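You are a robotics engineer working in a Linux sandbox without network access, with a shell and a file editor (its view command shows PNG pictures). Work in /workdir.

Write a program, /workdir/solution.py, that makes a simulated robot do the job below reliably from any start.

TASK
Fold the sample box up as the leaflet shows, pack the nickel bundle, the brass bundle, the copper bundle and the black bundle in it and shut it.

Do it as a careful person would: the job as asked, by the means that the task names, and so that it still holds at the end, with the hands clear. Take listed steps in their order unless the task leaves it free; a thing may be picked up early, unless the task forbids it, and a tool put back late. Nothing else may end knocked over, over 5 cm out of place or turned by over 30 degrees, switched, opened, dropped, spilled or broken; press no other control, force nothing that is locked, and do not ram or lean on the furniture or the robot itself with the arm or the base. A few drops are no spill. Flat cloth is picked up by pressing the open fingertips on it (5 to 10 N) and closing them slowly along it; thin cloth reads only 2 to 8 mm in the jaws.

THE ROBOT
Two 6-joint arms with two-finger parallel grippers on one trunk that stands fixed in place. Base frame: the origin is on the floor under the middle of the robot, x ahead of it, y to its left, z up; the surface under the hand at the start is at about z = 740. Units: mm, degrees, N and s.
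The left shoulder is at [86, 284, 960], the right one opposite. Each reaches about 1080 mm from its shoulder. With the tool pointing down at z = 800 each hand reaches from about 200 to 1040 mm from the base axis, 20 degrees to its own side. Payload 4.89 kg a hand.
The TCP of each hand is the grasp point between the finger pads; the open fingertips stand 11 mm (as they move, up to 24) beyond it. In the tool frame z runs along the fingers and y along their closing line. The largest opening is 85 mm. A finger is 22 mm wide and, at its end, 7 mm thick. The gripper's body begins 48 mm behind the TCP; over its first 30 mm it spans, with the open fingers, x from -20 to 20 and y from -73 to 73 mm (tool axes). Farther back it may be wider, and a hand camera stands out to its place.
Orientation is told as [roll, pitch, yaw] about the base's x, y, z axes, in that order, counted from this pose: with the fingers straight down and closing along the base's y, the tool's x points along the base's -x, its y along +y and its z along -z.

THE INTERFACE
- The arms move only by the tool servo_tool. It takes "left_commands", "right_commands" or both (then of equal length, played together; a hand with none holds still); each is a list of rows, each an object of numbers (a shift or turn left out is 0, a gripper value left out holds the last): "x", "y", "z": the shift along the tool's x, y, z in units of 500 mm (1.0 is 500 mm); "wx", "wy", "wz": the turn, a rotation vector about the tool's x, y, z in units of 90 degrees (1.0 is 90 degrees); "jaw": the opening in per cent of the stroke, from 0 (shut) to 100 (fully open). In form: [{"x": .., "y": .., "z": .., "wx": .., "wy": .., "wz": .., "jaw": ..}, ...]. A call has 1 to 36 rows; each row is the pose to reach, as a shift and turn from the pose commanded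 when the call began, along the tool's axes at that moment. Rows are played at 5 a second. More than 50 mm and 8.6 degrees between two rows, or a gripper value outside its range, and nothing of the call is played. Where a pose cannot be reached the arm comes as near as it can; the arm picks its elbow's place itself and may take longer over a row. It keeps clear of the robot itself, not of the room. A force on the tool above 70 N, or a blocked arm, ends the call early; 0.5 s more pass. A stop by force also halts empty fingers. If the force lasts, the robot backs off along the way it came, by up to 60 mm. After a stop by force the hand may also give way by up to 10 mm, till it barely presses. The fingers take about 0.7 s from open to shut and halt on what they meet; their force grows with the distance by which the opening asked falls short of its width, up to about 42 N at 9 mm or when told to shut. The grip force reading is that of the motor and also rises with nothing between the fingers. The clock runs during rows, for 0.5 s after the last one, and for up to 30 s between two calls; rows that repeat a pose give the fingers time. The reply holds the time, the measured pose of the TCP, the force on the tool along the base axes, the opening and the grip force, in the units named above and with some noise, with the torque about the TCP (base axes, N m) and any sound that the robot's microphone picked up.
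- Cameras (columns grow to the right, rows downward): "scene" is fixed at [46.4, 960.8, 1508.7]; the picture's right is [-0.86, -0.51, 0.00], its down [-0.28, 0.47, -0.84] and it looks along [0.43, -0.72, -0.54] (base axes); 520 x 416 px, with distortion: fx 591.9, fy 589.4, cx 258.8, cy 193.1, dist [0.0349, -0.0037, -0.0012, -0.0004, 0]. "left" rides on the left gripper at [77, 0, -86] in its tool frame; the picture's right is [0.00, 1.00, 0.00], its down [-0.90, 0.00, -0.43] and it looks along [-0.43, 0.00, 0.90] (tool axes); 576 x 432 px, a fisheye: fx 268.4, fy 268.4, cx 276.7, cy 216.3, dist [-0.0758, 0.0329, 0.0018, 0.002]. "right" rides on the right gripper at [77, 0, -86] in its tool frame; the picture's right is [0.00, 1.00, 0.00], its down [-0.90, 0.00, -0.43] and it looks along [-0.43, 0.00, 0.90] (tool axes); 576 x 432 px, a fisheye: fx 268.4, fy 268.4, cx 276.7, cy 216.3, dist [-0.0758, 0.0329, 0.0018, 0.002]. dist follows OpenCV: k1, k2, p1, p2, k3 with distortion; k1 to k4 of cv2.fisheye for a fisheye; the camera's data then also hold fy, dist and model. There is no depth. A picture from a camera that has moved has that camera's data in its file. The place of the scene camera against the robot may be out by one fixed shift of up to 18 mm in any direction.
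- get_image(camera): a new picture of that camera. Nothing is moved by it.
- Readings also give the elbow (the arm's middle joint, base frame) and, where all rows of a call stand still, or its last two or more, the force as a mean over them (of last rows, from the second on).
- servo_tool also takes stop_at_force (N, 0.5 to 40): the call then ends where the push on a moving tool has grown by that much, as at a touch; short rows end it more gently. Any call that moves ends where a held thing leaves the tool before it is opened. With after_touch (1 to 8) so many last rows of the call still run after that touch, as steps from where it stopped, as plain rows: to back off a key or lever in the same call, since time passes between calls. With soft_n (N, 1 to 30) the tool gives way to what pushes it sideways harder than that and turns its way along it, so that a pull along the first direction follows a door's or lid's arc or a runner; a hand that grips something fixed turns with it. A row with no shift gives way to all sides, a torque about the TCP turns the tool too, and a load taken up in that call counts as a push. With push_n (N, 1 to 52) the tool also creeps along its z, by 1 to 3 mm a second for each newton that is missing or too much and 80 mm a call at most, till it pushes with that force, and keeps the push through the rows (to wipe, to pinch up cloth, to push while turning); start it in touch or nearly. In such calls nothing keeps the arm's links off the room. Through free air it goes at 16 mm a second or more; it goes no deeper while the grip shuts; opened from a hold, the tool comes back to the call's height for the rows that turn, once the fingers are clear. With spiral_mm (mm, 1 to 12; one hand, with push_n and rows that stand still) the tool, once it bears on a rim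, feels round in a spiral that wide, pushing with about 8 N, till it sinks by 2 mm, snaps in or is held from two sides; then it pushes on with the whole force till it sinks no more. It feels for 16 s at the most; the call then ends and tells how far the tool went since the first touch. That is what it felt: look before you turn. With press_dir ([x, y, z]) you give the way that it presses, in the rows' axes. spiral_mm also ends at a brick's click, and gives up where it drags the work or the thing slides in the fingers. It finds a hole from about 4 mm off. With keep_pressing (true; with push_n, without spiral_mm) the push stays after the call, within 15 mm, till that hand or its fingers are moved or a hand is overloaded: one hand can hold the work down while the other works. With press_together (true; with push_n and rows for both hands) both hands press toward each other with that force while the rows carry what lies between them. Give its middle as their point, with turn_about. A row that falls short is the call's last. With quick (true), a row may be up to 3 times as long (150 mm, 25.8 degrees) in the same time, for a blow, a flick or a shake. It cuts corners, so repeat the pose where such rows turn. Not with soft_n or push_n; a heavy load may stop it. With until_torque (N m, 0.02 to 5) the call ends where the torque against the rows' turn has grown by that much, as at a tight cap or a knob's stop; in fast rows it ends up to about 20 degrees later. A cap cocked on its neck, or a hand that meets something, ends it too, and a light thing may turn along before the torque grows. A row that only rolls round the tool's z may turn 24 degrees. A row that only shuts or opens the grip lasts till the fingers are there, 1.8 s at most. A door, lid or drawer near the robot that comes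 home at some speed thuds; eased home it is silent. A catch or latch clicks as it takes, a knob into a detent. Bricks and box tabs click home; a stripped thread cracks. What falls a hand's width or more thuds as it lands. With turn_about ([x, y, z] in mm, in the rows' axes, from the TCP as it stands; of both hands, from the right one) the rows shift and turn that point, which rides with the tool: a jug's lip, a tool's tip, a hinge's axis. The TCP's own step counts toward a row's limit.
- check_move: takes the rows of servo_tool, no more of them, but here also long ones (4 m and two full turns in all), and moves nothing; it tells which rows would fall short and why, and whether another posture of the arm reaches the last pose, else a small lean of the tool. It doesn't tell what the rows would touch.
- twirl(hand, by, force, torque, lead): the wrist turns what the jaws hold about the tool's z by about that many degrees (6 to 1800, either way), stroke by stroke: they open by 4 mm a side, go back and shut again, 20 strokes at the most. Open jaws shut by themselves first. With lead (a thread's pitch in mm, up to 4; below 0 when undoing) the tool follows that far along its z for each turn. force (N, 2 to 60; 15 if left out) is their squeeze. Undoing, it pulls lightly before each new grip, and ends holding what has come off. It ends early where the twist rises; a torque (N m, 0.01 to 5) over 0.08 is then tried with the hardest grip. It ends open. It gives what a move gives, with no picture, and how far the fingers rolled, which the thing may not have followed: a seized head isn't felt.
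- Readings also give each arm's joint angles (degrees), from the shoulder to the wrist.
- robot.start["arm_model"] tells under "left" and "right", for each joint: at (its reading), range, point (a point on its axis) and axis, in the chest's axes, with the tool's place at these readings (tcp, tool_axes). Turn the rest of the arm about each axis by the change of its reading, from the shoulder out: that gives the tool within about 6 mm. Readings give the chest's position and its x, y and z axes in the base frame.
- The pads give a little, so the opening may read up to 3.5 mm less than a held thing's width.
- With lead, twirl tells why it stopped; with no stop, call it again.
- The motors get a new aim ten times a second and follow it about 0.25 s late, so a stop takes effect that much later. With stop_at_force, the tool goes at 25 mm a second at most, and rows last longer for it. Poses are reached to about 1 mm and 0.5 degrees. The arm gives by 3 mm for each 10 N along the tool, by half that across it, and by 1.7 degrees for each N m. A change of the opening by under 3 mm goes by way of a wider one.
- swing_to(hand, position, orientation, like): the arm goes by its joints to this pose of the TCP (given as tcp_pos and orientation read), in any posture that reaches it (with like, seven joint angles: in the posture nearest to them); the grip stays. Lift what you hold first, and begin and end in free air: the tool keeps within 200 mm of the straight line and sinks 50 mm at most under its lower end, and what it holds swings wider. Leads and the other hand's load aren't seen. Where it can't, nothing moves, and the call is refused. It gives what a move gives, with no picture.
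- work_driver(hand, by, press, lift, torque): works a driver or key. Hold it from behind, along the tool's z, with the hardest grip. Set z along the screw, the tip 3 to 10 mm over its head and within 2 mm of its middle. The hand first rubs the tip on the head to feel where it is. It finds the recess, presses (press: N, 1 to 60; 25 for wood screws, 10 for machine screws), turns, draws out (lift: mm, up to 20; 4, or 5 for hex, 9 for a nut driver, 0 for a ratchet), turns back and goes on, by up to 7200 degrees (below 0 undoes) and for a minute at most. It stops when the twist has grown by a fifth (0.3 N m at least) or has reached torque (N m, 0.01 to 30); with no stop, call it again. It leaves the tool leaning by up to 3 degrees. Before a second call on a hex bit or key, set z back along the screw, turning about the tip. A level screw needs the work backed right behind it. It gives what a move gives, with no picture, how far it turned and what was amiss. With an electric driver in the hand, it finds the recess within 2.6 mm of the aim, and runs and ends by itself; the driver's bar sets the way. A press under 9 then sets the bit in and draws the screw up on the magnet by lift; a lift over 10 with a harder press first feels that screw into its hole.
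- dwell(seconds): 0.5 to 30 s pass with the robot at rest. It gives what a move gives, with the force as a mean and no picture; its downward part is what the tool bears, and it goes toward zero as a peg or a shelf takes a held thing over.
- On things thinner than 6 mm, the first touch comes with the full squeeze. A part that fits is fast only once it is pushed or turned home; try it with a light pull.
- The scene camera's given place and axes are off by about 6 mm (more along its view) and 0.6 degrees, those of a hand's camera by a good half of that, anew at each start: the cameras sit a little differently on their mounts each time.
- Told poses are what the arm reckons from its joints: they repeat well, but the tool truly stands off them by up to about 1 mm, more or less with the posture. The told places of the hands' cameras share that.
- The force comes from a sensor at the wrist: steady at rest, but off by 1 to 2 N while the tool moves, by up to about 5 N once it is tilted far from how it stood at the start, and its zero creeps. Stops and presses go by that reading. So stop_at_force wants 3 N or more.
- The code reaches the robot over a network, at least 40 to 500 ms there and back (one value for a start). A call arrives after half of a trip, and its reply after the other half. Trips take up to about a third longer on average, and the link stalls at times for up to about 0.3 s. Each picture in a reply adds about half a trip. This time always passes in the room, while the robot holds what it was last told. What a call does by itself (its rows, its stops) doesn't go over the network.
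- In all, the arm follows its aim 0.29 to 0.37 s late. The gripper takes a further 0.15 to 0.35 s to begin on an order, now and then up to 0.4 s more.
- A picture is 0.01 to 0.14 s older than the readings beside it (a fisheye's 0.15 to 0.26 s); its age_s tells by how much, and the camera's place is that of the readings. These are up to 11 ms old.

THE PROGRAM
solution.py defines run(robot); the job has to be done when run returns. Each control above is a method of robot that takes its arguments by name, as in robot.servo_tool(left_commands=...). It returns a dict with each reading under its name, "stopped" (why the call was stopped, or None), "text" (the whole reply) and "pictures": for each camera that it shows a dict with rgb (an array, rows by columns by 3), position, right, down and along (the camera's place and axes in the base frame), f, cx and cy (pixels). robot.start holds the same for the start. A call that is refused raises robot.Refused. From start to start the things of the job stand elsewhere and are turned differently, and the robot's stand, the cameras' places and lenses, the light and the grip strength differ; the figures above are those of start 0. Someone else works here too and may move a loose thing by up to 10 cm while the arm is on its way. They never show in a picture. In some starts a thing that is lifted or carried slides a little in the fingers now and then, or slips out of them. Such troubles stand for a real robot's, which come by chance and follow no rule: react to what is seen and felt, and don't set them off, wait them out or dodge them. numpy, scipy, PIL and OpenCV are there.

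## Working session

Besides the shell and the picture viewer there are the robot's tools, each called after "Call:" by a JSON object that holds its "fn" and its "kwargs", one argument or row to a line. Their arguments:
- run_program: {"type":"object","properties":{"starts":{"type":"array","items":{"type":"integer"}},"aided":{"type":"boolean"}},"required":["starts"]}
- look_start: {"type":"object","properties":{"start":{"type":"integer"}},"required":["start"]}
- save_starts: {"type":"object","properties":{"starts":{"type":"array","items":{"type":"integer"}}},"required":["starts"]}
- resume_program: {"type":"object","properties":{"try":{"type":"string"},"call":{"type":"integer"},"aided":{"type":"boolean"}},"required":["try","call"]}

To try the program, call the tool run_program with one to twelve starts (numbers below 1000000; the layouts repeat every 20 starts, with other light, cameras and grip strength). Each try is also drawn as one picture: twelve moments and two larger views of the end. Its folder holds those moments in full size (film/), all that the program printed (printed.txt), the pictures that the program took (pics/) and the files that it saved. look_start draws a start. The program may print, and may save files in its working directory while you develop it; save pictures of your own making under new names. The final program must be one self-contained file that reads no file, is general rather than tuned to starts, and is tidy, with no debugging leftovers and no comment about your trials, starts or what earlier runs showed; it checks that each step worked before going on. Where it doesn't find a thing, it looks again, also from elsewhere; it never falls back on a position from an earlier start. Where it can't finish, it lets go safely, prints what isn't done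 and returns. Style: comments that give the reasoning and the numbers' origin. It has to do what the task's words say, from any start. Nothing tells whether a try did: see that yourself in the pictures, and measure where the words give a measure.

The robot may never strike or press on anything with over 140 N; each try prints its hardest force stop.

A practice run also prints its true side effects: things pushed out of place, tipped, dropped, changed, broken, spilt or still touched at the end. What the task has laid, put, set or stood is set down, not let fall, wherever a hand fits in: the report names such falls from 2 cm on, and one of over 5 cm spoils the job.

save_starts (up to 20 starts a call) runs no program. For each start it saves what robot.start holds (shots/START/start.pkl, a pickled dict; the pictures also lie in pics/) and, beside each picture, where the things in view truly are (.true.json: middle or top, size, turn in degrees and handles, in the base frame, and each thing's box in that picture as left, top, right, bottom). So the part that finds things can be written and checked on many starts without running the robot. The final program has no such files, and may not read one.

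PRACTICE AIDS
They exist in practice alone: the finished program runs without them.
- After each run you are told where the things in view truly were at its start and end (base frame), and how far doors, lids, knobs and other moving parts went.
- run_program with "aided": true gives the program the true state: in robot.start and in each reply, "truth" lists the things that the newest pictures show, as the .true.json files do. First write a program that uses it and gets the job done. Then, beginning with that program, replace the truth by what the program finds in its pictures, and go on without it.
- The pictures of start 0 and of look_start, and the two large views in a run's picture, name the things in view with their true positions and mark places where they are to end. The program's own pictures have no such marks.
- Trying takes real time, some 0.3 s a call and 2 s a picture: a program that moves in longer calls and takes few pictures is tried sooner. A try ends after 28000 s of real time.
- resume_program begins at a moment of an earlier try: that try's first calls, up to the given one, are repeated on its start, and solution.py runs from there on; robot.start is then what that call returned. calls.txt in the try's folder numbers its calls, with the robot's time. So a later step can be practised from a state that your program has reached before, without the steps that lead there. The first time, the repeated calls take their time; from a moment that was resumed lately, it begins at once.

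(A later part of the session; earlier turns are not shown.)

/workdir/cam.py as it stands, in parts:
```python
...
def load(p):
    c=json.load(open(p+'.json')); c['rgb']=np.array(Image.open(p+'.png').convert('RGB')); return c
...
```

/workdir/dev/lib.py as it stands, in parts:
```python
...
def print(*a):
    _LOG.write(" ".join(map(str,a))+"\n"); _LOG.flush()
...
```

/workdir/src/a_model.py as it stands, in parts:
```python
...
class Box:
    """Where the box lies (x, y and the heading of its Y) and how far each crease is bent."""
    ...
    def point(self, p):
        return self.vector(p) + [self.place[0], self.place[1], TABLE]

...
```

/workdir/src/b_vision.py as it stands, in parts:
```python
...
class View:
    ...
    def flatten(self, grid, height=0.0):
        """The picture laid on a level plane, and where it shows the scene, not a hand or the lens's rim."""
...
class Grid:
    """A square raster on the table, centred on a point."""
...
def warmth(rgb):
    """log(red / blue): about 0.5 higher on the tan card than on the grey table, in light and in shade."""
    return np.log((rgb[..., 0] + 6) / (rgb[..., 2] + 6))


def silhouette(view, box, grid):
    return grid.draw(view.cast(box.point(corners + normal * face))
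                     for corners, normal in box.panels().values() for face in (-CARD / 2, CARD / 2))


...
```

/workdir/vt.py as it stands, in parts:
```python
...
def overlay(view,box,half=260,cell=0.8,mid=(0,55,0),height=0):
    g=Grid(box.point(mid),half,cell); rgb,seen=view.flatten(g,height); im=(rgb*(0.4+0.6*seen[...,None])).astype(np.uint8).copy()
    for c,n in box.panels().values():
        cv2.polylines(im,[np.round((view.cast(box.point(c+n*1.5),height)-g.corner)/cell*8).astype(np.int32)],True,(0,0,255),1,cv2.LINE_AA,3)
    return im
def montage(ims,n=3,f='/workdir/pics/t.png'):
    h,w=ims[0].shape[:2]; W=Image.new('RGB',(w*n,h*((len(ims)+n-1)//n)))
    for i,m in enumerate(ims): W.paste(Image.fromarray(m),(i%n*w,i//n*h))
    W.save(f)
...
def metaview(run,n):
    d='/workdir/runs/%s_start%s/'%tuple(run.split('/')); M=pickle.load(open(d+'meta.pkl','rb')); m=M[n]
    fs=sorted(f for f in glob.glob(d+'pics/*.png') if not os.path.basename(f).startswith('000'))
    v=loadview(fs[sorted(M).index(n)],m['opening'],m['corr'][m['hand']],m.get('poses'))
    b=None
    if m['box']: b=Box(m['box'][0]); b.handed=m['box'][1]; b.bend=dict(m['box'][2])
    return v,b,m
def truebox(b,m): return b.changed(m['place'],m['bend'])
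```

```bash
cd /workdir; sed -n 330,640p src/e_job.py; cat src/z_dev.py
```

```text
        """Swing both ears of one end round by 155 degrees, from which they spring back to square."""
        way = 1 if end == "back" else -1
        hand = self.pin(self.front, -25, 0.65) if end == "back" else self.pin(self.rear, 25, 0.6)
        for flank, sign in FLANKS.items():
            def at(angle, gap=0, z=None):
                # The finger bears on the ear 38 mm from its crease. It thickens upward, so it starts with its
                # flat side on the near ear, and leans outward on the far one, where the arm has room for that.
                normal = spoke(angle)
                spot = [79.5, 66] + 38 * spoke(angle + 90) + normal * (CARD / 2 + gap)
                if flank == "near" and angle < 90:
                    x, y = spot + 11 * normal
                    return self.finger((x, way * y, z or 20), camera=(normal[0], way * normal[1], 0))
                x, y = spot + [np.clip(28 * normal[0], -7, 7), 11]
                lean = max(0, normal[0])
                return self.finger((sign * x, way * y, z or 20 - 10 * lean), (-sign * 0.36 * lean, 0, -1), (0, way, 0))

            if self.box.bend[f"{flank} {end} ear"] < 45:
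                self.rig.travel({hand: at(0, 18, 110)}, detour=40)
                self.rig.move(hand, at(0, 18), at(0, 4), *(at(angle) for angle in range(0, 161, 8)))
                self.rig.wait(3)
                self.rig.move(hand, *(at(angle, 3) for angle in range(160, 69, -15)), at(70, 3, 100))
                self.box.bend.update({f"{flank} {end} ear": 88, f"{flank} side": 68})
        view = self.inspect(hand, 80 * way)
        for flank in FLANKS:
            self.measure(view, f"{flank} side", 40)
        for name in (f"{flank} {end} ear" for flank in FLANKS):
            # Turned in, an ear hides in front of other card; all that shows is whether it still sticks out.
            self.box.bend[name] = measure_bend(view, self.box, name, [10, 88, 88])
        if min(self.box.bend[f"{flank} {end} ear"] for flank in FLANKS) < 45:
            raise Hitch(f"a {end} ear still sticks out")

    def straighten_sides(self):
        """Bending the ears has opened the sides to 68 degrees, which lifts the ears too high for the front wall."""
        hand = self.pin(self.rear, 25, 0.6)
        for flank, sign in FLANKS.items():
            def at(x, z):
                return self.finger((sign * (x + 7), -30, z), camera=(0, -1, 0))

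            self.rig.travel({hand: at(108, 110)}, detour=40)
            self.rig.move(hand, at(108, 29), at(92, 29))
            # The finger thickens upward, so with its tip here the side stands at 91 degrees, on its ears.
            self.rig.move(hand, at(79, 29), step=5)
            self.rig.wait(1)
            self.rig.move(hand, at(100, 29), at(100, 110), step=20)
        view = self.inspect(hand, -80)
        if min(self.measure(view, f"{flank} side", 40) for flank in FLANKS) < 72:
            raise Hitch("the sides still lean out")

    def crease_inner_wall(self):
        """Hook the inner wall over while the front wall still lies on the table to bear the push.

        Once the front wall stands, a push on the inner wall would only bend the front wall's crease.
        """
        hand = self.pin(self.rear, 25, 0.6)
        self.landmarks -= {"wall top", "inner wall"}

        def at(y, z):
            return self.finger((0, y - 11, z), camera=(0, -1, 0))

        self.lift_edge(hand, np.array([0, -160, 0]), np.array([0, -1, 0]), 46, 13, 45)
        # A few mm inside the edge's arc all the way, which keeps the front wall pressed flat.
        arc = ((-138, 33), (-128, 35), (-118, 36), (-108, 35), (-98, 30), (-91, 23), (-87, 15))
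        self.rig.move(hand, *(at(y, z) for y, z in arc), step=4)
        self.rig.wait(4)
        self.rig.move(hand, at(-100, 35), at(-135, 45), at(-135, 110), step=12)
        self.box.bend.update({"wall top": 8, "inner wall": 85})
        if self.measure(self.inspect(hand, -80), "inner wall") < 65:
            raise Hitch("the inner wall does not stay folded")

    def raise_front_wall(self):
        hand = self.pin(self.rear, 25, 0.6)
        self.fold(hand, "front wall", 0, 51.5, 90, 4, push=12)
        if self.measure(self.inspect(hand, -80), "front wall", 0, 70) < 35:
            raise Hitch("the front wall does not stay up")

    def latch_front_wall(self):
        """Squeeze the inner wall down over the ears, then press on the wall's top till the tabs click home."""
        rig, hand, presser = self.rig, self.pin(self.rear, 25, 0.6), self.rear

        def ready(y, z):
            return self.straddle((y, z), (y, z) + 65 * spoke(40), 38)

        # One fingertip backs the front wall, the other follows the inner wall 30 mm from its crease. Listed are
        # how far that wall has dipped below level, where its crease then is, and the backing tip's height.
        squeeze = [self.straddle((-70.5, backing), (y, z) + 30 * spoke(-dip) + CARD / 2 * spoke(90 - dip), 38)
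                   for dip, y, z, backing in ((5, -68, 51.4, 22), (20, -67.5, 51, 21), (35, -67, 50.5, 20), (50, -66, 50, 19),
                                              (65, -65, 50, 19), (78, -63.5, 49, 19), (90, -62, 48, 18))]
        rig.travel({hand: ready(-150, 85)})
        rig.move(hand, ready(-94, 18), step=15)
        rig.move(hand, ready(-80, 21), ready(-70, 22), step=4)
        for pose in squeeze:
            rig.move(hand, pose, step=5)
        rig.grip(hand, 0)
        # Front wall, ear and inner wall make three layers between the fingers.
        if not (6 < rig.opening(hand) < 14 and self.press_tabs_home(hand, presser)):
            rig.move(hand, *squeeze[::-1], ready(-70, 22), ready(-94, 18), step=5)  # back the way it came, or it hooks
            rig.move(hand, ready(-150, 85), step=15)
            raise Hitch("the tabs did not click into their slots")
        rig.grip(hand, 25)
        rig.move(hand, shifted(rig.aim[hand], 90 * UP), step=20)
        self.stand_back(hand)
        self.box.bend.update(LATCHED)
        if self.measure(self.inspect(presser, 30), "front wall", 30, 92) < 72:
            raise Hitch("the front wall has come undone")
        self.box.bend.update(LATCHED)
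        self.landmarks |= set(TRAY)

    def press_tabs_home(self, pincher, presser):
        """Press the pinched inner wall down its last 3 mm. Returns whether the tabs clicked.

        Bending the 7 mm strip on top takes some 35 N. The pinch holds the tabs over their slots but also
        brakes the wall, so it pulls downward and is slackened step by step, which sweeps the tabs across the slots.
        """
        def on_top(z):
            return within_roll(presser, self.finger((-45, -65, z), (0.3, -0.3, -1), (-1, 0, 0)))

        rig, clicks, pinch = self.rig, self.rig.clicks, self.rig.aim[pincher]
        self.unpin()
        rig.travel({presser: on_top(100)})
        rig.move(presser, on_top(60))
        rig.move(presser, on_top(44), step=3, stop_at_force=5)
        touch = rig.aim[presser]
        for depth in (17, 19, 21):
            rig.move(presser, shifted(touch, -depth * UP), step=2)
            for opening in (4.4, 7.6, 11):
                if rig.clicks == clicks:
                    rig.play({pincher: [(pinch[0] - 5 * UP, pinch[1], opening)] * 4})
            if rig.clicks > clicks:
                break
            rig.move(presser, touch, step=4)
            rig.move(pincher, (*pinch[:2], 0))
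        rig.move(presser, touch, step=4)
        rig.move(presser, shifted(touch, 30 * UP), shifted(touch, self.box.vector((0, 100, 70))), step=15)
        return rig.clicks > clicks

    # ----- the lid

    def fold_wing(self, flank):
        """A wing has to stand a little past square to enter the tray."""
        hand = self.pin(self.front, 155, 0.5)
        self.crease(hand, f"{flank} wing", 95, 230, along=182, length=35.5, hold=5, aside=18, lean=0.25, push=15)

    def crease_flap(self):
        """The flap is only started: its spring against the front wall is what keeps the lid shut."""
        hand = self.pin(self.front, 155, 0.5)
        self.crease(hand, "flap", 56, 230, along=0, length=36, hold=0.5, push=15)

    def on_lid(self, wall, lid, distance, gap=0):
        """(Y, Z) of a point on the lid's outside, that far from its crease, at these two bends."""
        return ([69, CARD / 2] + 43 * spoke(wall) + distance * spoke(wall + lid)
                + (CARD / 2 + gap) * spoke(wall + lid - 90))

    def raise_back_wall(self):
        """Swing the lid up by a wing till a finger fits under it, then push it upright."""
        rig, hand, self.needs = self.rig, self.pin(self.front, -10, 0.5), None
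        self.landmarks -= set(LID_PARTS)
        if self.box.bend["back wall"] < 20:
            rise = spoke(self.box.bend["far wing"])
            up_wing = np.array([-rise[0], 0, rise[1]])
            fingers, spot = -unit(up_wing + [0, 1, 0]), [-72, 188 - 69, 0] + 20 * up_wing

            def on_wing(angle, opening, back=0):
                swing = turn((1, 0, 0), angle)
                tip = [0, 69, CARD / 2] + swing @ (spot - back * fingers)
                return (*self.finger(tip, swing @ fingers, swing @ [0, 1, 0])[:2], opening)

            rig.travel({hand: on_wing(0, 25, 110)}, 100)
            rig.move(hand, on_wing(0, 25), step=15)
            rig.grip(hand, 0)
            if rig.opening(hand) < 0.8:
                raise Hitch("the fingers missed the wing")
            rig.play({hand: [on_wing(angle, 0) for angle in range(3, 61, 3)]})
            rig.wait(2)
            rig.play({hand: [on_wing(angle, 0) for angle in range(55, 29, -5)]})
            rig.grip(hand, 25)
            rig.move(hand, on_wing(30, 25, 60), shifted(on_wing(30, 0, 60), self.box.vector((0, 120, 20))), step=20)

        def under(wall, lid, distance):
            # The finger leans back by 35 degrees, so that only its tip's edge touches the lid.
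            return self.finger((-30, *self.on_lid(wall, lid, distance) + 11 * spoke(-35)), (0, *-spoke(55)), (0, *spoke(-35)))

        rig.travel({hand: under(22, 0, 190)}, 0)
        rig.move(hand, under(22, 0, 115))
        rig.move(hand, under(40, 0, 112), under(60, 0, 105), under(80, 0, 100), under(90, 3, 100), under(90, 25, 100), step=10)
        rig.wait(4)
        rig.move(hand, under(80, 10, 100), under(45, 5, 100), shifted(under(45, 5, 100), self.box.vector((0, 70, 0))), step=15)
        self.park(hand)
        self.unpin()
        self.box.bend.update({"back wall": 46, "lid": 10})
        if self.measure(self.inspect(self.front, -20), "back wall", 0, 70) < 34:
            raise Hitch("the back wall does not stay up")

    # ----- packing

    def find(self, name):
        """Hover over a bundle, with the fingers across it, and return where it lies just now."""
        hand = self.front
        for search in range(4):
            if name not in self.bundles:
                self.take_stock(400 + 40 * (search % 3))
            if name in self.bundles:
                place = self.bundles.pop(name)
                self.rig.travel({hand: self.over(place, 130)}, 210)
                seen = find_bundles([self.rig.look(hand)], place, 130).get(name)
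                if seen is not None:
                    self.bundles[name] = seen
                    if np.linalg.norm((seen - place)[:2]) < 25:
                        return seen
        raise Hitch(f"the {name} bundle is not to be seen")

    def over(self, place, z, opening=38):
        """The camera goes on the robot's side of the hand, away from the leaflet."""
        along = np.array([*spoke(place[2]), 0])
        camera = along * np.sign(along @ [-1, 0.35 * SIDE[self.front], 0] or 1)
        return (*tip_pose((*place[:2], TABLE + z), tool(-UP, camera), BUNDLE[1])[:2], opening)

    def pack(self, name):
        """Lay a bundle along the box, in one of four rows that leave the wings and the flap their way down."""
        rig, hand = self.rig, self.front
        place = self.find(name)
        rig.move(hand, self.over(place, 32))
        if rig.move(hand, self.over(place, 7.5), stop_at_force=6):
            raise Hitch(f"a finger came down on something beside the {name} bundle")
        rig.grip(hand, 0)
        if not 12 < rig.opening(hand) < 21:
            raise Hitch(f"the {name} bundle is not between the fingers")
        # The second bundle comes down with room to spare and is slid up to the first, to leave the last a gap.
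        entry, x = {"nickel": (-44, -44), "brass": (-5, -18), "copper": (44, 44), "black": (13, 13)}[name]

        def at(x, z, opening=0, y=3):
            return (*self.finger((x, y, z), camera=(0, -1, 0), opening=BUNDLE[1])[:2], opening)

        lifted = self.over(place, 75, 0)
        beside = self.box.point((min(-185, self.box.local(lifted[0])[0]), -10, lifted[0][2] - TABLE))
        rig.move(hand, self.over(place, 20, 0), lifted, (beside, lifted[1], 0), carrying=True)  # round the raised lid
        rig.travel({hand: at(entry, 100)}, 75, carrying=True)
        if not self.locate(rig.look(hand)):
            raise Hitch("the box is not to be seen")
        rig.move(hand, at(entry, 100), at(entry, 55), carrying=True)
        if entry != x:
            rig.move(hand, at(entry, 13.5), step=4, stop_at_force=4, carrying=True)
            rig.move(hand, *(shifted(rig.aim[hand], self.box.vector((to - entry, 0, 1))) for to in (x - 2, x)),
                     step=5, carrying=True)
        rig.move(hand, at(x, 7), step=5, stop_at_force=4, carrying=True)
        rig.grip(hand, 21.5)
        rig.move(hand, at(x, 130, 21.5), step=20)
        del self.bundles[name]
        self.packed.append(name)
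        rig.look(hand)

    def shut_lid(self):
        """Bring the lid down with one hand while a finger of the other guides the flap in behind the front wall."""
        rig, hand, guide = self.rig, self.rear, self.front
        self.inspect(guide, -20, 130)

        def span(wall, lid, distance, slope=None, gap=0):
            # One fingertip is on the lid; the other, 75 mm off, trails behind it and ends against the back wall.
            first = self.on_lid(wall, lid, distance, gap)
            if slope:
                return self.straddle(first, first + 75 * spoke(-slope), -30)
            return self.straddle(first, (71, first[1] - np.sqrt(75 ** 2 - (71 - first[0]) ** 2)), -30)

        def on_flap(y, z):
            return self.finger((0, y - 10.8, z - 3.8), (0, 0.18, -1), (0, -1, 0))

        ready = span(42, 8, 95, 55, gap=25)
        rig.travel({guide: on_flap(-125, 70), hand: shifted(ready, self.box.vector((0, 30, 30)))}, 150)
        rig.move(hand, ready, span(46, 10, 95, 55), span(70, 12, 95, 55), span(88, 20, 95, 52), span(89, 40, 90, 45), step=10)
        rig.move(hand, span(89, 55, 70, 42), span(89, 65, 62), span(89, 72, 62), step=6)
        # The guide takes the flap by its very edge and pushes it 5 mm past the inner wall's face, at Y = -60.
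        rig.move(guide, on_flap(-90, 60), step=8)
        rows = {guide: [], hand: []}
        for y, z, lid in ((-86, 59.5, 72), (-82, 59, 72), (-79, 57.5, 71.5), (-76, 56, 71), (-72.5, 54, 70.5),
                          (-69, 52.5, 70), (-65.5, 51.5, 69.5), (-62, 50.5, 69), (-59, 50.5, 69), (-55.5, 50.5, 69)):
            rows[guide].append(on_flap(y, z))
            rows[hand].append(span(89, lid, 62))
        rig.play(rows)
        rig.move(hand, span(89, 73, 62), span(89, 80, 62), step=1.5)
        rig.move(guide, on_flap(-80, 53), on_flap(-120, 100), step=8)
        rig.move(hand, span(89, 90, 62), span(89, 100, 62), step=2)  # 100 degrees, as the arm gives: about 14 N
        rig.wait(8)
        rig.move(hand, shifted(rig.aim[hand], 20 * UP), step=4)
        rig.move(hand, shifted(rig.aim[hand], 120 * UP))
        self.park(hand)
        self.box.bend.update({"back wall": 89, "lid": 92, "flap": 88})
        rig.travel({guide: camera_pose(self.box.point((-190, -20, 190)), self.box.vector((1, 0, 0)), 0)}, 110)
        if self.measure(rig.look(guide), "lid", 30, 92) < 82:
            raise Hitch("the lid does not stay shut")


def run(robot):
    job = Job(robot)
    steps = job.steps()
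    for index, (what, *step) in enumerate(steps):
        try:
            job.attempt(*step)
        except (Unfinished, Hitch, robot.Refused) as trouble:
            print(f"Could not {what}: {trouble}. Not done:", "; ".join(later[0] for later in steps[index:]))
            return
    job.park(*SIDE)
# ======================= dev overlay =======================
import pickle, time, traceback, sys
np.set_printoptions(precision=1,suppress=True,linewidth=200)
_LOG=open("log.txt","w"); _T0=time.time()
def log(*a): _LOG.write(" ".join(map(str,a))+"\n"); _LOG.flush()
class Spy:
    def __init__(s,robot): s.r=robot; s.start=robot.start; s.Refused=robot.Refused; s.n=0; s.T={}; s.last={}; s.job=None; s.new={}; s.take(robot.start); s.t=0; s.meta={}
    def take(s,r):
        s.new={t['name']:t for t in r.get('truth',[]) or []}; s.T.update(s.new)
    def bends(s,T=None):
        o={}; T=s.T if T is None else T
        if not s.job or not s.job.box: return o
        for n in PANELS:
            k=n.replace('wing','lid wing').replace('flap','lid flap').replace('near','right' if s.job.box.handed>0 else 'left').replace('far','left' if s.job.box.handed>0 else 'right')
            if 'sample box '+k in T: o[n]=T['sample box '+k]['now']
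        return o
    def place(s):
        b=s.T.get('sample box')
        if b is None: return None
        return np.array([*b['centre'][:2],b['yaw']+90.])
    def err(s):
        p=s.place(); b=s.job.box
        if p is None or b is None: return ''
        d=b.vector(np.eye(3))@np.r_[b.place[:2]-p[:2],0]; return 'err(%.1f,%.1f,%.1f)'%(d[0],d[1],wrap(b.place[2]-p[2]))
    def state(s):
        cur={''.join(w[0] for w in k.split()).upper() if ' ' in k else k:round(v) for k,v in s.bends(s.new).items()}
        if 'FW' in cur and 0: pass
        cur={}
        for k,v in s.bends(s.new).items(): cur[SH[k]]=round(v)
        b=s.new.get('sample box')
        if b: cur['box']='%d,%d,y%.0f'%(*b['centre'][:2],b['yaw'])+(',t%.0f'%b['tilt'] if b['tilt']>1 else '')
        for n in BUNDLES:
            t=s.new.get(n+' bundle')
            if t and (n not in s.last or np.linalg.norm(np.subtract(t['centre'],s.last[n+'_']))>2):
                cur[n]='%d,%d,%d'%tuple(t['centre']); s.last[n+'_']=t['centre']
        o=' '.join('%s=%s'%(k,v) for k,v in cur.items() if s.last.get(k,0)!=v); s.last.update(cur); return o
    def __getattr__(s,name):
        def f(**k):
            s.n+=1
            r=getattr(s.r,name)(**k); s.take(r)
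            fr=[x for x in traceback.extract_stack()[:-1] if x.name not in('call','play','move','travel','grip','wait','look','<listcomp>','<dictcomp>')][-1]
            s.t=r.get('time_s',s.t); o='#%d %.0fs %s:%d %s'%(s.n,s.t,fr.name,fr.lineno,{'servo_tool':'','get_image':'LOOK'}.get(name,name))
            b=s.job.box
            for h in SIDE:
                if h+'_commands' in k and name=='servo_tool' and b is not None:
                    s.job.rig.reading=r; F=np.array(r[h+'_contact_force'])@b.axes().T
                    o+=' %s(%.1f,%.1f,%.1f) F(%.0f,%.0f,%.0f)'%('F' if h==s.job.front else 'R',*b.local(s.job.rig.tip(h)),*F)+(' j%.1f'%r[h+'_opening'] if r[h+'_opening']>.5 else '')
            if name=='get_image':
                s.meta[s.n]=dict(hand=k['camera'],poses={h:s.job.rig.pose(h) for h in SIDE},box=b and (b.place.copy(),b.handed,dict(b.bend)),marks=set(s.job.landmarks),corr=copy.deepcopy(s.job.rig.corrections),place=s.place(),bend=s.bends(),opening=s.job.rig.opening(k['camera']),where=[x.name for x in traceback.extract_stack()[-5:-2]],T={n:s.T.get(n+' bundle') for n in BUNDLES})
                pickle.dump(s.meta,open('meta.pkl','wb'))
            extra=[l for l in r.get('text','').split('\n') if l.startswith('heard') or 'short' in l]; extra=[e[:150] for e in extra]
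            log(o,'|',s.state(),('STOP '+str(r['stopped'])[:110]) if r.get('stopped') else '',*extra)
            return r
        return f
SH={'near side':'NS','far side':'FS','near front ear':'NFE','far front ear':'FFE','near back ear':'NBE','far back ear':'FBE','front wall':'FRW','wall top':'WT','inner wall':'IW','back wall':'BW','lid':'LID','near wing':'NW','far wing':'FW','flap':'FLAP'}
_fit,_mb,_fb,_cp=fit_box,measure_bend,find_bundles,choose_place
def fit_box(*a,**k):
    b,q=_fit(*a,**k); old=SPY.job.box; SPY.job.box=b; log('  fit %.2f'%q,b.place,SPY.err()); SPY.job.box=old; return b,q
def measure_bend(v,b,n,an):
    r=_mb(v,b,n,an); log('  bend',n,r,'true',SPY.bends().get(n)); return r
def find_bundles(*a,**k):
    r=_fb(*a,**k); o=''
    for n,p in r.items():
        t=SPY.T.get(n+' bundle'); o+=' %s %s'%(n,p if not t else 'err'+str(np.r_[p[:2]-t['centre'][:2],wrap(2*(p[2]-t['yaw']-90))/2]))
    log('  bundles',o); return r
def choose_place(b,*a):
    r=_cp(b,*a); log('  move',r-b.place); return r
_att=Job.attempt
def _attempt(self,step,*a):
    def f(*a):
        try: return step(*a)
        except Hitch as e: log('!! HITCH',e); raise
    return _att(self,f,*a)
Job.attempt=_attempt
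_run=run
def run(robot):
    global SPY
    SPY=Spy(robot); job=SPY.job=Job(SPY); steps=job.steps(); first=0; hist={}
    if RESUME:
        hist=pickle.load(open(RESUME[0],'rb')); first=RESUME[1]; SPY.n,d,rd,bx=hist[first]
        job.__dict__.update(d); job.rig.__dict__.update(rd)
        if bx: job.box=Box(bx[0]); job.box.handed=bx[1]; job.box.bend=bx[2]
        hist={k:v for k,v in hist.items() if k<=first}
    for i,(what,*step) in enumerate(steps):
        if i<first: continue
        b=job.box
        hist[i]=copy.deepcopy((SPY.n,{k:v for k,v in job.__dict__.items() if k not in('rig','box')},{k:v for k,v in job.rig.__dict__.items() if k not in('robot','reading')},b and (b.place,b.handed,b.bend))); pickle.dump(hist,open('state.pkl','wb'))
        log('== step %d call %d %s  [%.0fs/%.0f]'%(i,SPY.n,what,SPY.t,time.time()-_T0))
        if i>=UNTIL: break
        try: job.attempt(*step)
        except Exception as e:
            log('!! FAILED',what,repr(e),traceback.format_exc()[-600:] if not isinstance(e,Unfinished) else ''); break
    else:
        job.park(*SIDE); log('== DONE [%.0fs/%.0f]'%(SPY.t,time.time()-_T0))
    log('== end',{SH[k]:round(v) for k,v in SPY.bends().items()},[(n[:2],job.box.local(SPY.T[n+' bundle']['centre'])) for n in BUNDLES if n+' bundle' in SPY.T and job.box])
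    if 'extra' in globals(): extra(job)
```

```bash
cd /workdir; cat vt.py; cat t8.py; cat mk; cat S; cat P; cat M; cat ed.py
```

```text
import sys,glob,json,os,time
exec(''.join(open('/workdir/src/'+f).read() for f in('a_model.py','b_vision.py')))
from PIL import Image
np.set_printoptions(precision=2,suppress=True,linewidth=180)
NOM=np.array([[0,1,0],[-.9026,0,-.4306],[-.4306,0,.9026]])
def loadview(p,opening=0,corr=np.zeros(6),poses=None):
    c=json.load(open(p[:-4]+'.json')); c['rgb']=np.array(Image.open(p).convert('RGB'))
    A=np.array([c['right'],c['down'],c['along']]); h=p.split('_')[-1][:-4]; v=View(c,h,poses or {h:(0,A.T@NOM,0),'o':(np.array([-900,0,800.]),np.eye(3),0)},opening,corr); v.name=os.path.basename(p); return v
def overlay(view,box,half=260,cell=0.8,mid=(0,55,0),height=0):
    g=Grid(box.point(mid),half,cell); rgb,seen=view.flatten(g,height); im=(rgb*(0.4+0.6*seen[...,None])).astype(np.uint8).copy()
    for c,n in box.panels().values():
        cv2.polylines(im,[np.round((view.cast(box.point(c+n*1.5),height)-g.corner)/cell*8).astype(np.int32)],True,(0,0,255),1,cv2.LINE_AA,3)
    return im
def montage(ims,n=3,f='/workdir/pics/t.png'):
    h,w=ims[0].shape[:2]; W=Image.new('RGB',(w*n,h*((len(ims)+n-1)//n)))
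    for i,m in enumerate(ims): W.paste(Image.fromarray(m),(i%n*w,i//n*h))
    W.save(f)
import pickle
def metaview(run,n):
    d='/workdir/runs/%s_start%s/'%tuple(run.split('/')); M=pickle.load(open(d+'meta.pkl','rb')); m=M[n]
    fs=sorted(f for f in glob.glob(d+'pics/*.png') if not os.path.basename(f).startswith('000'))
    v=loadview(fs[sorted(M).index(n)],m['opening'],m['corr'][m['hand']],m.get('poses'))
    b=None
    if m['box']: b=Box(m['box'][0]); b.handed=m['box'][1]; b.bend=dict(m['box'][2])
    return v,b,m
def truebox(b,m): return b.changed(m['place'],m['bend'])
from vt import *
ims=[]
for r,n in(('032/0',187),('032/2',240),('032/17',0)):
    if not n: n=[k for k,m in pickle.load(open('runs/032_start17/meta.pkl','rb')).items() if 'crease' in m['where']][-1]
    v,b,m=metaview(r,n); print(v.name,m['where'])
    ims.append(cv2.resize(v.picture['rgb'][:, 72:504],(600,600))); 
    ims.append(cv2.resize(overlay(v,truebox(b,m),200,0.667,(0,150,0)),(600,600)))
montage(ims[::2]+ims[1::2])
#!/bin/bash
# mk [final] | mk [-r RUN/START STEP] [-u UNTIL] [extra.py]
cd /workdir/src; R=None; U=99
if [ "$1" = final ]; then cat [a-e]_*.py > ../solution.py; exit; fi
if [ "$1" = -r ]; then d=/workdir/runs/${2%/*}_start${2#*/}; R="('$d/state.pkl',$3)"; echo $d; python -c "import pickle;print('call',pickle.load(open('$d/state.pkl','rb'))[$3][0])"; shift 3; fi
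if [ "$1" = -u ]; then U=$2; shift 2; fi
(cat [a-e]_*.py; echo "RESUME=$R; UNTIL=$U"; cat z_dev.py "$@") > ../solution.py; python -m pyflakes ../solution.py 2>/dev/null; python -m py_compile ../solution.py
#!/bin/bash
# S RUN : hitches and ends
for d in runs/$1_start*; do echo "--- $d"; awk '/^== step/{s=$3} /^!!|^== DONE|^== end|  move/{print s": "substr($0,1,330)}' $d/log.txt; done
#!/bin/bash
# P RUN/START STEP [maxlines] : the log of one step
sed -n "/^== step $2 /,/^== step $(($2+1)) /p" runs/${1%/*}_start${1#*/}/log.txt | sed 's/stopped in row/row/; s/; the commanded.*//; s/out of reach, approached as far as the arm can/OOR/' | cut -c1-${W:-175} | head -${3:-60}
#!/usr/bin/env python3
import sys,glob,os
from PIL import Image
d=sorted(glob.glob('/workdir/runs/*/'))[-1]
a=sys.argv[1:]
if a and a[0].startswith('@'):
    k=a[0][1:].split('/'); d=glob.glob('/workdir/runs/%s_start%s/'%(k[0],k[1] if len(k)>1 else '*'))[0]; a=a[1:]
fs=[f for f in sorted(glob.glob(d+'pics/*.png')) if not os.path.basename(f).startswith('000')]
if a: fs=[fs[int(i)] for i in a]
n=min(3,len(fs)); W=Image.new('RGB',(576*n,432*((len(fs)+n-1)//n)))
for i,p in enumerate(fs): W.paste(Image.open(p),((i%n)*576,(i//n)*432)); print(os.path.basename(p),end=' ')
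W.save('/workdir/pics/t.png')
def sub(f,a,b):
    f='/workdir/src/'+f; s=open(f).read(); assert s.count(a)==1,(f,s.count(a),a); open(f,'w').write(s.replace(a,b))
def between(f,a,b,new):
    f='/workdir/src/'+f; s=open(f).read(); assert s.count(a)==1,(a,s.count(a)); i=s.index(a); j=s.index(b,i+1) if b else len(s); open(f,'w').write(s[:i]+new+s[j:])
```

```bash
cd /workdir; W=150 ./P 033/14 19 32; echo; W=150 ./P 033/3 8 50; echo; W=170 ./P 033/6 7 24
```

```text
== step 19 call 273 shut the lid  [657s/1030]
#274 661s inspect:763  F(-85.9,-19.9,143.7) F(1,-1,0) |  
#275 661s inspect:764 LOOK |  
  fit 1.00 [417.3  68.1 264.2] err(-0.1,-2.2,0.2)
#276 665s shut_lid:1225  F(0.6,-136.0,66.0) F(-0,-0,1) R(-29.1,235.1,84.7) F(-2,3,-1) j75.1 |  
#277 671s shut_lid:1226  R(-30.8,40.3,89.6) F(-2,4,1) j75.5 | BW=91 LID=39 FBE=90 
#278 675s shut_lid:1227  R(-31.2,42.7,45.0) F(-2,6,4) j77.2 | LID=69 NBE=91 FBE=91 box=416,71,y175 nickel=471,67,752 brass=440,72,752 copper=370,77,75
#279 677s shut_lid:1229  F(0.6,-101.2,56.0) F(1,-1,0) | box=417,71,y175 
#280 680s shut_lid:1235  F(0.6,-67.5,47.4) F(-0,-4,2) R(-31.3,42.7,47.3) F(-2,7,5) j76.2 | LID=65 FLAP=103 FBE=90 box=416,72,y176 
#281 680s shut_lid:1236  R(-30.8,44.7,49.3) F(-1,3,-0) j85.3 | BW=87 FLAP=93 FBE=89 STOP row 1 (right hand): the held thing left the tool
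#282 682s shut_lid:1236  R(-30.6,39.8,38.7) F(-1,1,5) j75.5 | BW=86 LID=80 FLAP=103 FW=95 
#283 686s shut_lid:1237  F(0.3,-131.8,96.7) F(1,-1,0) | LID=81 FLAP=91 NBE=89 
#284 689s shut_lid:1238  R(-30.6,39.6,21.7) F(0,2,13) j77.5 | WT=80 BW=87 LID=95 FLAP=84 NBE=90 NW=95 FS=90 FBE=90 FW=94 box=416,71,y176 
#285 698s shut_lid:1239 dwell | FRW=90 FLAP=83 NBE=89 FBE=89 box=417,71,y176 
#286 700s shut_lid:1240  R(-30.1,39.4,35.4) F(-1,2,-0) j74.8 |  
#287 702s shut_lid:1241  R(-30.1,39.6,155.2) F(-1,2,-1) j74.8 | IW=100 
#288 705s park:700  R(-21.5,588.0,267.5) F(-0,1,-0) |  
#289 709s shut_lid:1244  F(-266.6,-21.2,80.6) F(0,-0,0) |  
#290 709s shut_lid:1245 LOOK |  
  bend lid 61.0 true 95.1
!! HITCH the lid does not stay shut
#291 712s withdraw:832  F(-267.0,-21.5,199.0) F(0,0,-0) |  
#292 713s withdraw:832  R(-21.9,588.3,267.2) F(0,0,-0) |  
#293 717s overview:706  F(-47.5,-138.7,400.3) F(1,1,-0) R(-86.6,261.5,399.7) F(0,0,-0) |  
#294 717s overview:707 LOOK |  
#295 717s overview:707 LOOK |  
  bundles  black err[ 351.  -328.5   33.4]
  fit 0.92 [417.3  73.1 265.6] err(-0.1,-2.2,-0.4)
#296 724s park:700  F(71.9,-441.2,265.2) F(-0,-0,0) R(-7.5,594.9,266.8) F(0,0,-1) |  
#297 728s inspect:763  F(-85.2,-20.9,144.4) F(1,-1,0) |  
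#298 728s inspect:764 LOOK |  
  fit 1.00 [416.7  72.9 265.6] err(0.4,-1.9,-0.4)

== step 8 call 101 raise the front wall  [253s/376]
#102 257s lift_edge:851  F(0.1,-138.7,110.2) F(-0,0,0) |  
#103 259s lift_edge:852  F(-0.1,-138.5,27.6) F(0,0,0) |  
#104 261s lift_edge:854  F(-0.3,-138.7,0.8) F(0,0,-0) |  
#105 262s lift_edge:857  F(-0.0,-130.5,1.3) F(0,-5,0) | IW=87 
#106 264s lift_edge:863  F(0.1,-130.0,1.2) F(2,-15,1) | WT=7 IW=93 
#107 266s lift_edge:869  F(-0.3,-106.7,40.0) F(-0,-4,2) | FRW=57 WT=8 IW=85 
#108 271s fold:902  F(0.2,-80.1,40.5) F(-1,-3,-0) | FRW=91 WT=6 NFE=91 FFE=91 
#109 276s fold:903 dwell |  
#110 278s fold:907  F(0.2,-115.8,119.3) F(0,0,-1) | FRW=51 NFE=89 FFE=86 
#111 282s inspect:763  F(-86.2,-80.1,144.7) F(0,0,0) |  
#112 282s inspect:764 LOOK |  
  fit 0.33 [342.6  57.7  96.9] err(2.4,-0.0,-1.1)
  fit 0.33 [342.6  57.7  96.9] err(2.4,-0.0,-1.1)
#113 283s inspect:763  F(-35.5,-120.6,204.6) F(0,1,-0) |  
#114 283s inspect:764 LOOK |  
  fit 0.00 [344.6  57.2  97.6] err(0.5,-0.8,-0.4)
  fit 0.00 [344.6  57.2  97.6] err(0.5,-0.8,-0.4)
!! HITCH the box is not to be seen
#115 285s withdraw:832  F(-35.5,-120.5,204.5) F(0,1,-0) |  
#116 286s unpin:810  R(-0.4,26.1,15.7) F(-1,-0,-0) | FRW=50 
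#117 288s unpin:812  R(-0.8,26.3,115.8) F(-0,-1,-1) |  
#118 290s withdraw:832  R(-0.6,25.8,200.7) F(-1,-1,-1) |  
#119 293s overview:706  R(-150.1,123.5,401.1) F(0,-0,0) F(-98.9,-271.5,399.7) F(0,0,0) |  
#120 293s overview:707 LOOK |  
#121 293s overview:707 LOOK |  
  bundles  nickel err[ 1.2 -1.8  0. ] black err[ 0.1 -1.   0.6] copper err[ 1.8 -2.9 -1. ] brass err[ 0.9  0.5 -1.5]
  fit 0.80 [344.2  55.9  97.3] err(1.0,-2.0,-0.7)
#122 300s park:700  R(-95.4,454.4,266.2) F(-0,0,1) F(37.0,-575.8,265.8) F(0,1,-0) |  
  move [0. 0. 0.]
#123 304s pin:790  R(0.3,26.5,109.8) F(-1,1,-0) |  
#124 305s pin:791  R(0.5,24.8,59.5) F(-1,-0,0) |  
#125 308s pin:792  R(-0.2,24.8,10.8) F(-0,-0,-0) |  
#126 309s pin:798  R(-0.1,24.7,8.8) F(0,-0,6) | box=345,58,y7 
#127 310s pin:799  R(-0.1,24.7,8.4) F(4,3,35) |  
#128 315s inspect:763  F(-88.3,-79.6,145.0) F(0,0,-0) |  
#129 315s inspect:764 LOOK |  
  fit 0.38 [343.7  57.9  97.1] err(1.3,0.1,0.1)
  fit 0.38 [343.7  57.9  97.1] err(1.3,0.1,0.1)
#130 319s fold:895  F(0.2,-140.9,109.7) F(-0,0,0) |  
#131 323s fold:902  F(1.0,-82.4,40.8) F(-1,-2,0) | FRW=89 FFE=89 
#132 328s fold:903 dwell |  
#133 330s fold:907  F(-0.1,-118.3,119.7) F(0,0,0) | FRW=51 FFE=86 
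#134 334s inspect:763  F(-85.0,-80.3,144.4) F(0,1,-0) |  
#135 334s inspect:764 LOOK |  
  fit 0.35 [345.1  57.2  97.4] err(0.0,-0.8,0.4)
  fit 0.35 [345.1  57.2  97.4] err(0.0,-0.8,0.4)
#136 337s inspect:763  F(-35.1,-120.4,204.8) F(0,1,-0) |  
#137 337s inspect:764 LOOK |  
  fit 0.00 [343.7  57.9  97.1] err(1.3,0.1,0.1)

== step 7 call 109 crease the inner wall  [273s/385]
#110 277s lift_edge:851  F(0.2,-178.2,110.2) F(-0,-0,0) | box=373,-55,y180 
#111 279s lift_edge:852  F(0.4,-178.3,27.9) F(-0,-0,0) |  
#112 282s lift_edge:854  F(0.1,-178.5,0.6) F(0,-0,1) |  STOP row 8 (left hand): the force on the tool changed by as much as was asked
!! HITCH something lies where the finger has to go down
#113 286s withdraw:832  F(-0.1,-178.0,199.5) F(-0,-1,-0) |  
#114 287s unpin:810  R(0.9,25.7,16.1) F(0,-2,0) |  
#115 288s unpin:812  R(1.6,26.0,116.3) F(0,-2,0) |  
#116 290s withdraw:832  R(1.1,25.5,199.8) F(0,-1,1) |  
#117 295s overview:706  F(-100.5,-255.8,401.0) F(0,-0,0) R(-107.2,141.9,400.4) F(-1,-0,0) |  
#118 295s overview:707 LOOK |  
#119 295s overview:707 LOOK |  
  bundles  black err[ 0.2 -3.  -1. ] nickel err[ 3.6 -0.7  0. ] brass err[ 1.8 -1.8 -1.9] copper err[ 2.1 -3.8 -3. ]
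  fit 0.93 [372.5 -55.8 269.4] err(0.5,0.8,-0.6)
#120 302s park:700  F(-0.5,-575.2,267.1) F(0,-0,0) R(-11.5,463.8,266.4) F(-0,-0,1) |  
  move [0. 0. 0.]
#121 307s pin:790  R(1.3,25.4,110.2) F(0,-1,2) |  
#122 308s pin:791  R(-1.5,24.9,60.3) F(0,-2,1) |  
#123 311s pin:792  R(-0.5,24.7,10.6) F(0,-2,2) |  
#124 312s pin:798  R(-1.6,24.0,8.4) F(0,-2,6) |  
#125 314s pin:799  R(-1.6,24.0,8.0) F(5,-1,34) |  
#126 318s inspect:763  F(-87.6,-80.2,145.3) F(-1,-1,0) |  
#127 318s inspect:764 LOOK |  
  fit 0.75 [373.  -55.4 269.2] err(-0.0,0.4,-0.8)
```

```bash
cd /workdir; cat > t10.py <<'E'
from vt import *
ims=[]
for r,n in(('033/3',112),('033/3',114),('033/14',290)):
    v,b,m=metaview(r,n); print(v.name,m['where'],m['marks'], {k:round(x) for k,x in b.bend.items()})
    ims.append(cv2.resize(v.picture['rgb'][:, 72:504],(600,600))); 
    ims.append(cv2.resize(overlay(v,truebox(b,m),260,0.867,(0,30,0)),(600,600)))
montage(ims[::2]+ims[1::2])
E
python t10.py
```

```text
144_right.png ['f', 'raise_front_wall', 'inspect'] {'near wing', 'back wall', 'lid', 'flap', 'base', 'far wing'} {'base': 0, 'front wall': 53, 'wall top': 8, 'inner wall': 84, 'back wall': 0, 'lid': 0, 'flap': 0, 'near side': 80, 'near front ear': 88, 'near back ear': 88, 'near wing': 0, 'far side': 80, 'far front ear': 88, 'far back ear': 88, 'far wing': 0}
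146_right.png ['f', 'raise_front_wall', 'inspect'] {'near wing', 'back wall', 'lid', 'flap', 'base', 'far wing'} {'base': 0, 'front wall': 53, 'wall top': 8, 'inner wall': 84, 'back wall': 0, 'lid': 0, 'flap': 0, 'near side': 80, 'near front ear': 88, 'near back ear': 88, 'near wing': 0, 'far side': 80, 'far front ear': 88, 'far back ear': 88, 'far wing': 0}
339_left.png ['attempt', 'f', 'shut_lid'] {'far side', 'near side', 'wall top', 'front wall', 'base'} {'base': 0, 'front wall': 89, 'wall top': 80, 'inner wall': 100, 'back wall': 89, 'lid': 92, 'flap': 88, 'near side': 89, 'near front ear': 88, 'near back ear': 88, 'near wing': 98, 'far side': 89, 'far front ear': 88, 'far back ear': 88, 'far wing': 105}
```

View /workdir/pics/t.png

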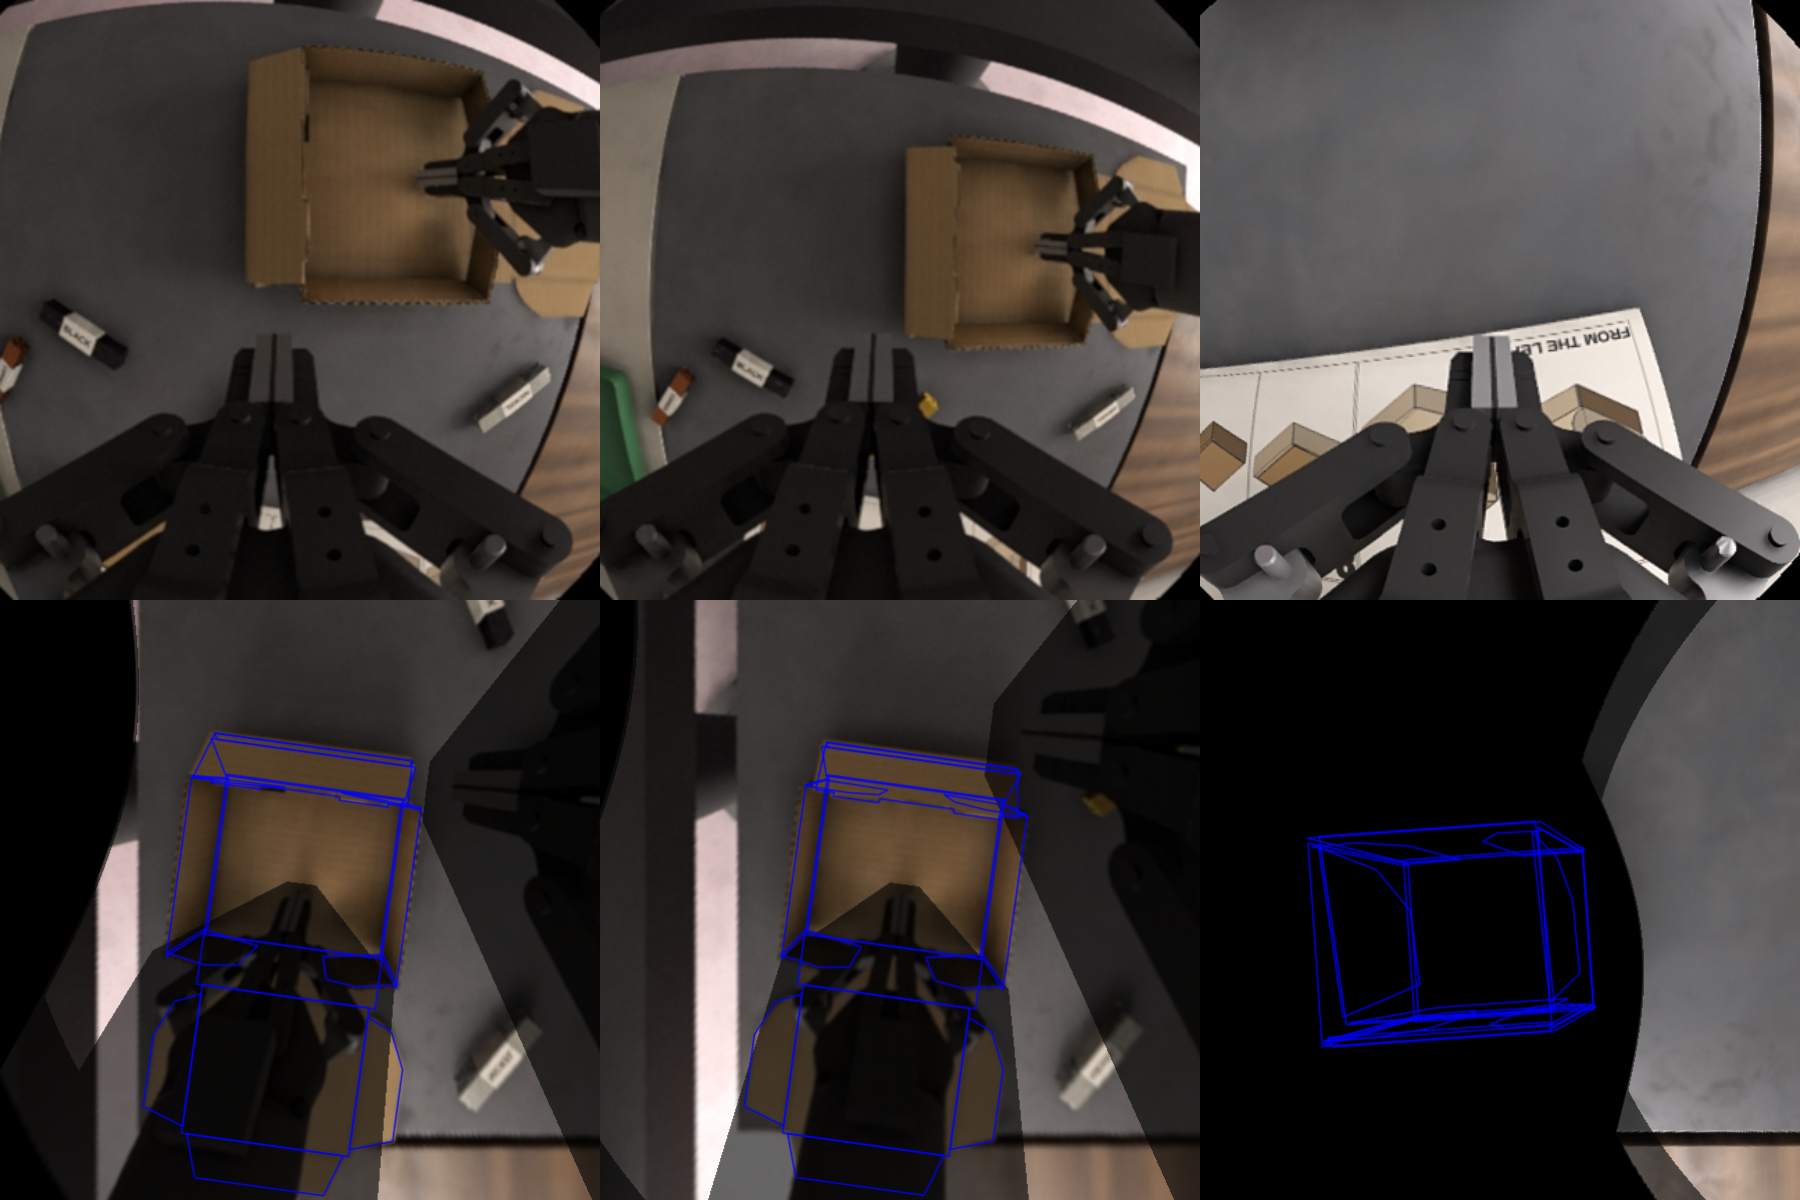

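```bash
cd /workdir; cat runs/033_start18/log.txt | cut -c1-170 | head -30; cat > t10.py <<'E'
from vt import *
import pickle
M=pickle.load(open('runs/033_start18/meta.pkl','rb')); ks=sorted(M); print(ks)
ims=[]
for n in ks[:2]:
    v,b,m=metaview('033/18',n); b=Box(m['place'])
    ims.append(cv2.resize(v.picture['rgb'][:, 72:504],(600,600))); 
    ims.append(cv2.resize(overlay(v,b,260,0.867,(0,55,0)),(600,600)))
    g=Grid(b.point((0,55,0)),260,0.867); rgb,seen=v.flatten(g); w=warmth(rgb); s=silhouette(v,b,g)>0
    print(np.percentile(w[s&seen],[5,25,50,75,95]),np.percentile(w[~s&seen],[5,25,50,75,95]),np.median(rgb[s&seen],0),np.median(rgb[~s&seen],0))
    ims.append(cv2.resize(cv2.applyColorMap(np.uint8(np.clip((w+.5)*170,0,255)),cv2.COLORMAP_JET)[...,::-1],(600,600)))
montage(ims)
E
python t10.py
```

```text
== step 0 call 0 find the blank and the bundles  [0s/0]
#1 3s overview:706  | box=331,-7,y174 nickel=535,246,749 brass=555,40,749 copper=578,-176,749 black=469,-243,749 
#2 3s overview:707 LOOK |  
#3 3s overview:707 LOOK |  
  fit 0.48 [328.2  -8.  264.3] err(2.7,1.3,0.3)
  fit 0.08 [ 469.7 -252.8  258. ] err(-186.6,211.7,-6.0)
#4 8s overview:706  |  
#5 8s overview:707 LOOK |  
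#6 8s overview:707 LOOK |  
  fit 0.42 [330.9  -8.9 264.3] err(-0.1,1.9,0.3)
  fit 0.07 [ 471.  -232.3  258.2] err(-183.3,191.7,-5.8)
#7 13s overview:706  |  
#8 13s overview:707 LOOK |  
#9 13s overview:707 LOOK |  
  fit 0.46 [329.   -6.2 264.3] err(2.0,-0.6,0.3)
  fit 0.10 [ 704.1 -184.7  294.7] err(-264.7,317.4,30.7)
!! HITCH the blank is not to be seen
#10 17s withdraw:832  |  
#11 18s withdraw:832  |  
#12 20s overview:706  |  
#13 20s overview:707 LOOK |  
#14 20s overview:707 LOOK |  
  bundles  black err[ 0.  -7.3  2. ] nickel err[-2.1  4.4 -1.3] brass err[-0.6  4.  -0.9] copper err[ 0.8 -0.8  0.3]
!! FAILED find the blank and the bundles AttributeError("'NoneType' object has no attribute 'place'") Traceback (most recent call last):
  File "solution.py", line 1349, in run
    try: job.attempt(*step)
         ~~~~~~~~~~~^^^^^^^
  File "solution.py", line 1332, in _attempt
    return _att(self,f,*a)
  File "solution.py", line 676, in attempt
[2, 3, 5, 6, 8, 9, 13, 14]
[0.23 0.32 0.33 0.34 0.35] [-0.17 -0.15 -0.13 -0.04  0.01] [150.63 134.7  107.13] [ 88.06  94.   102.69]
[-0.    0.    0.02  0.06  0.11] [-0.1  -0.09 -0.05  0.    0.02] [254.93 254.91 249.67] [229.73 234.3  248.63]
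```

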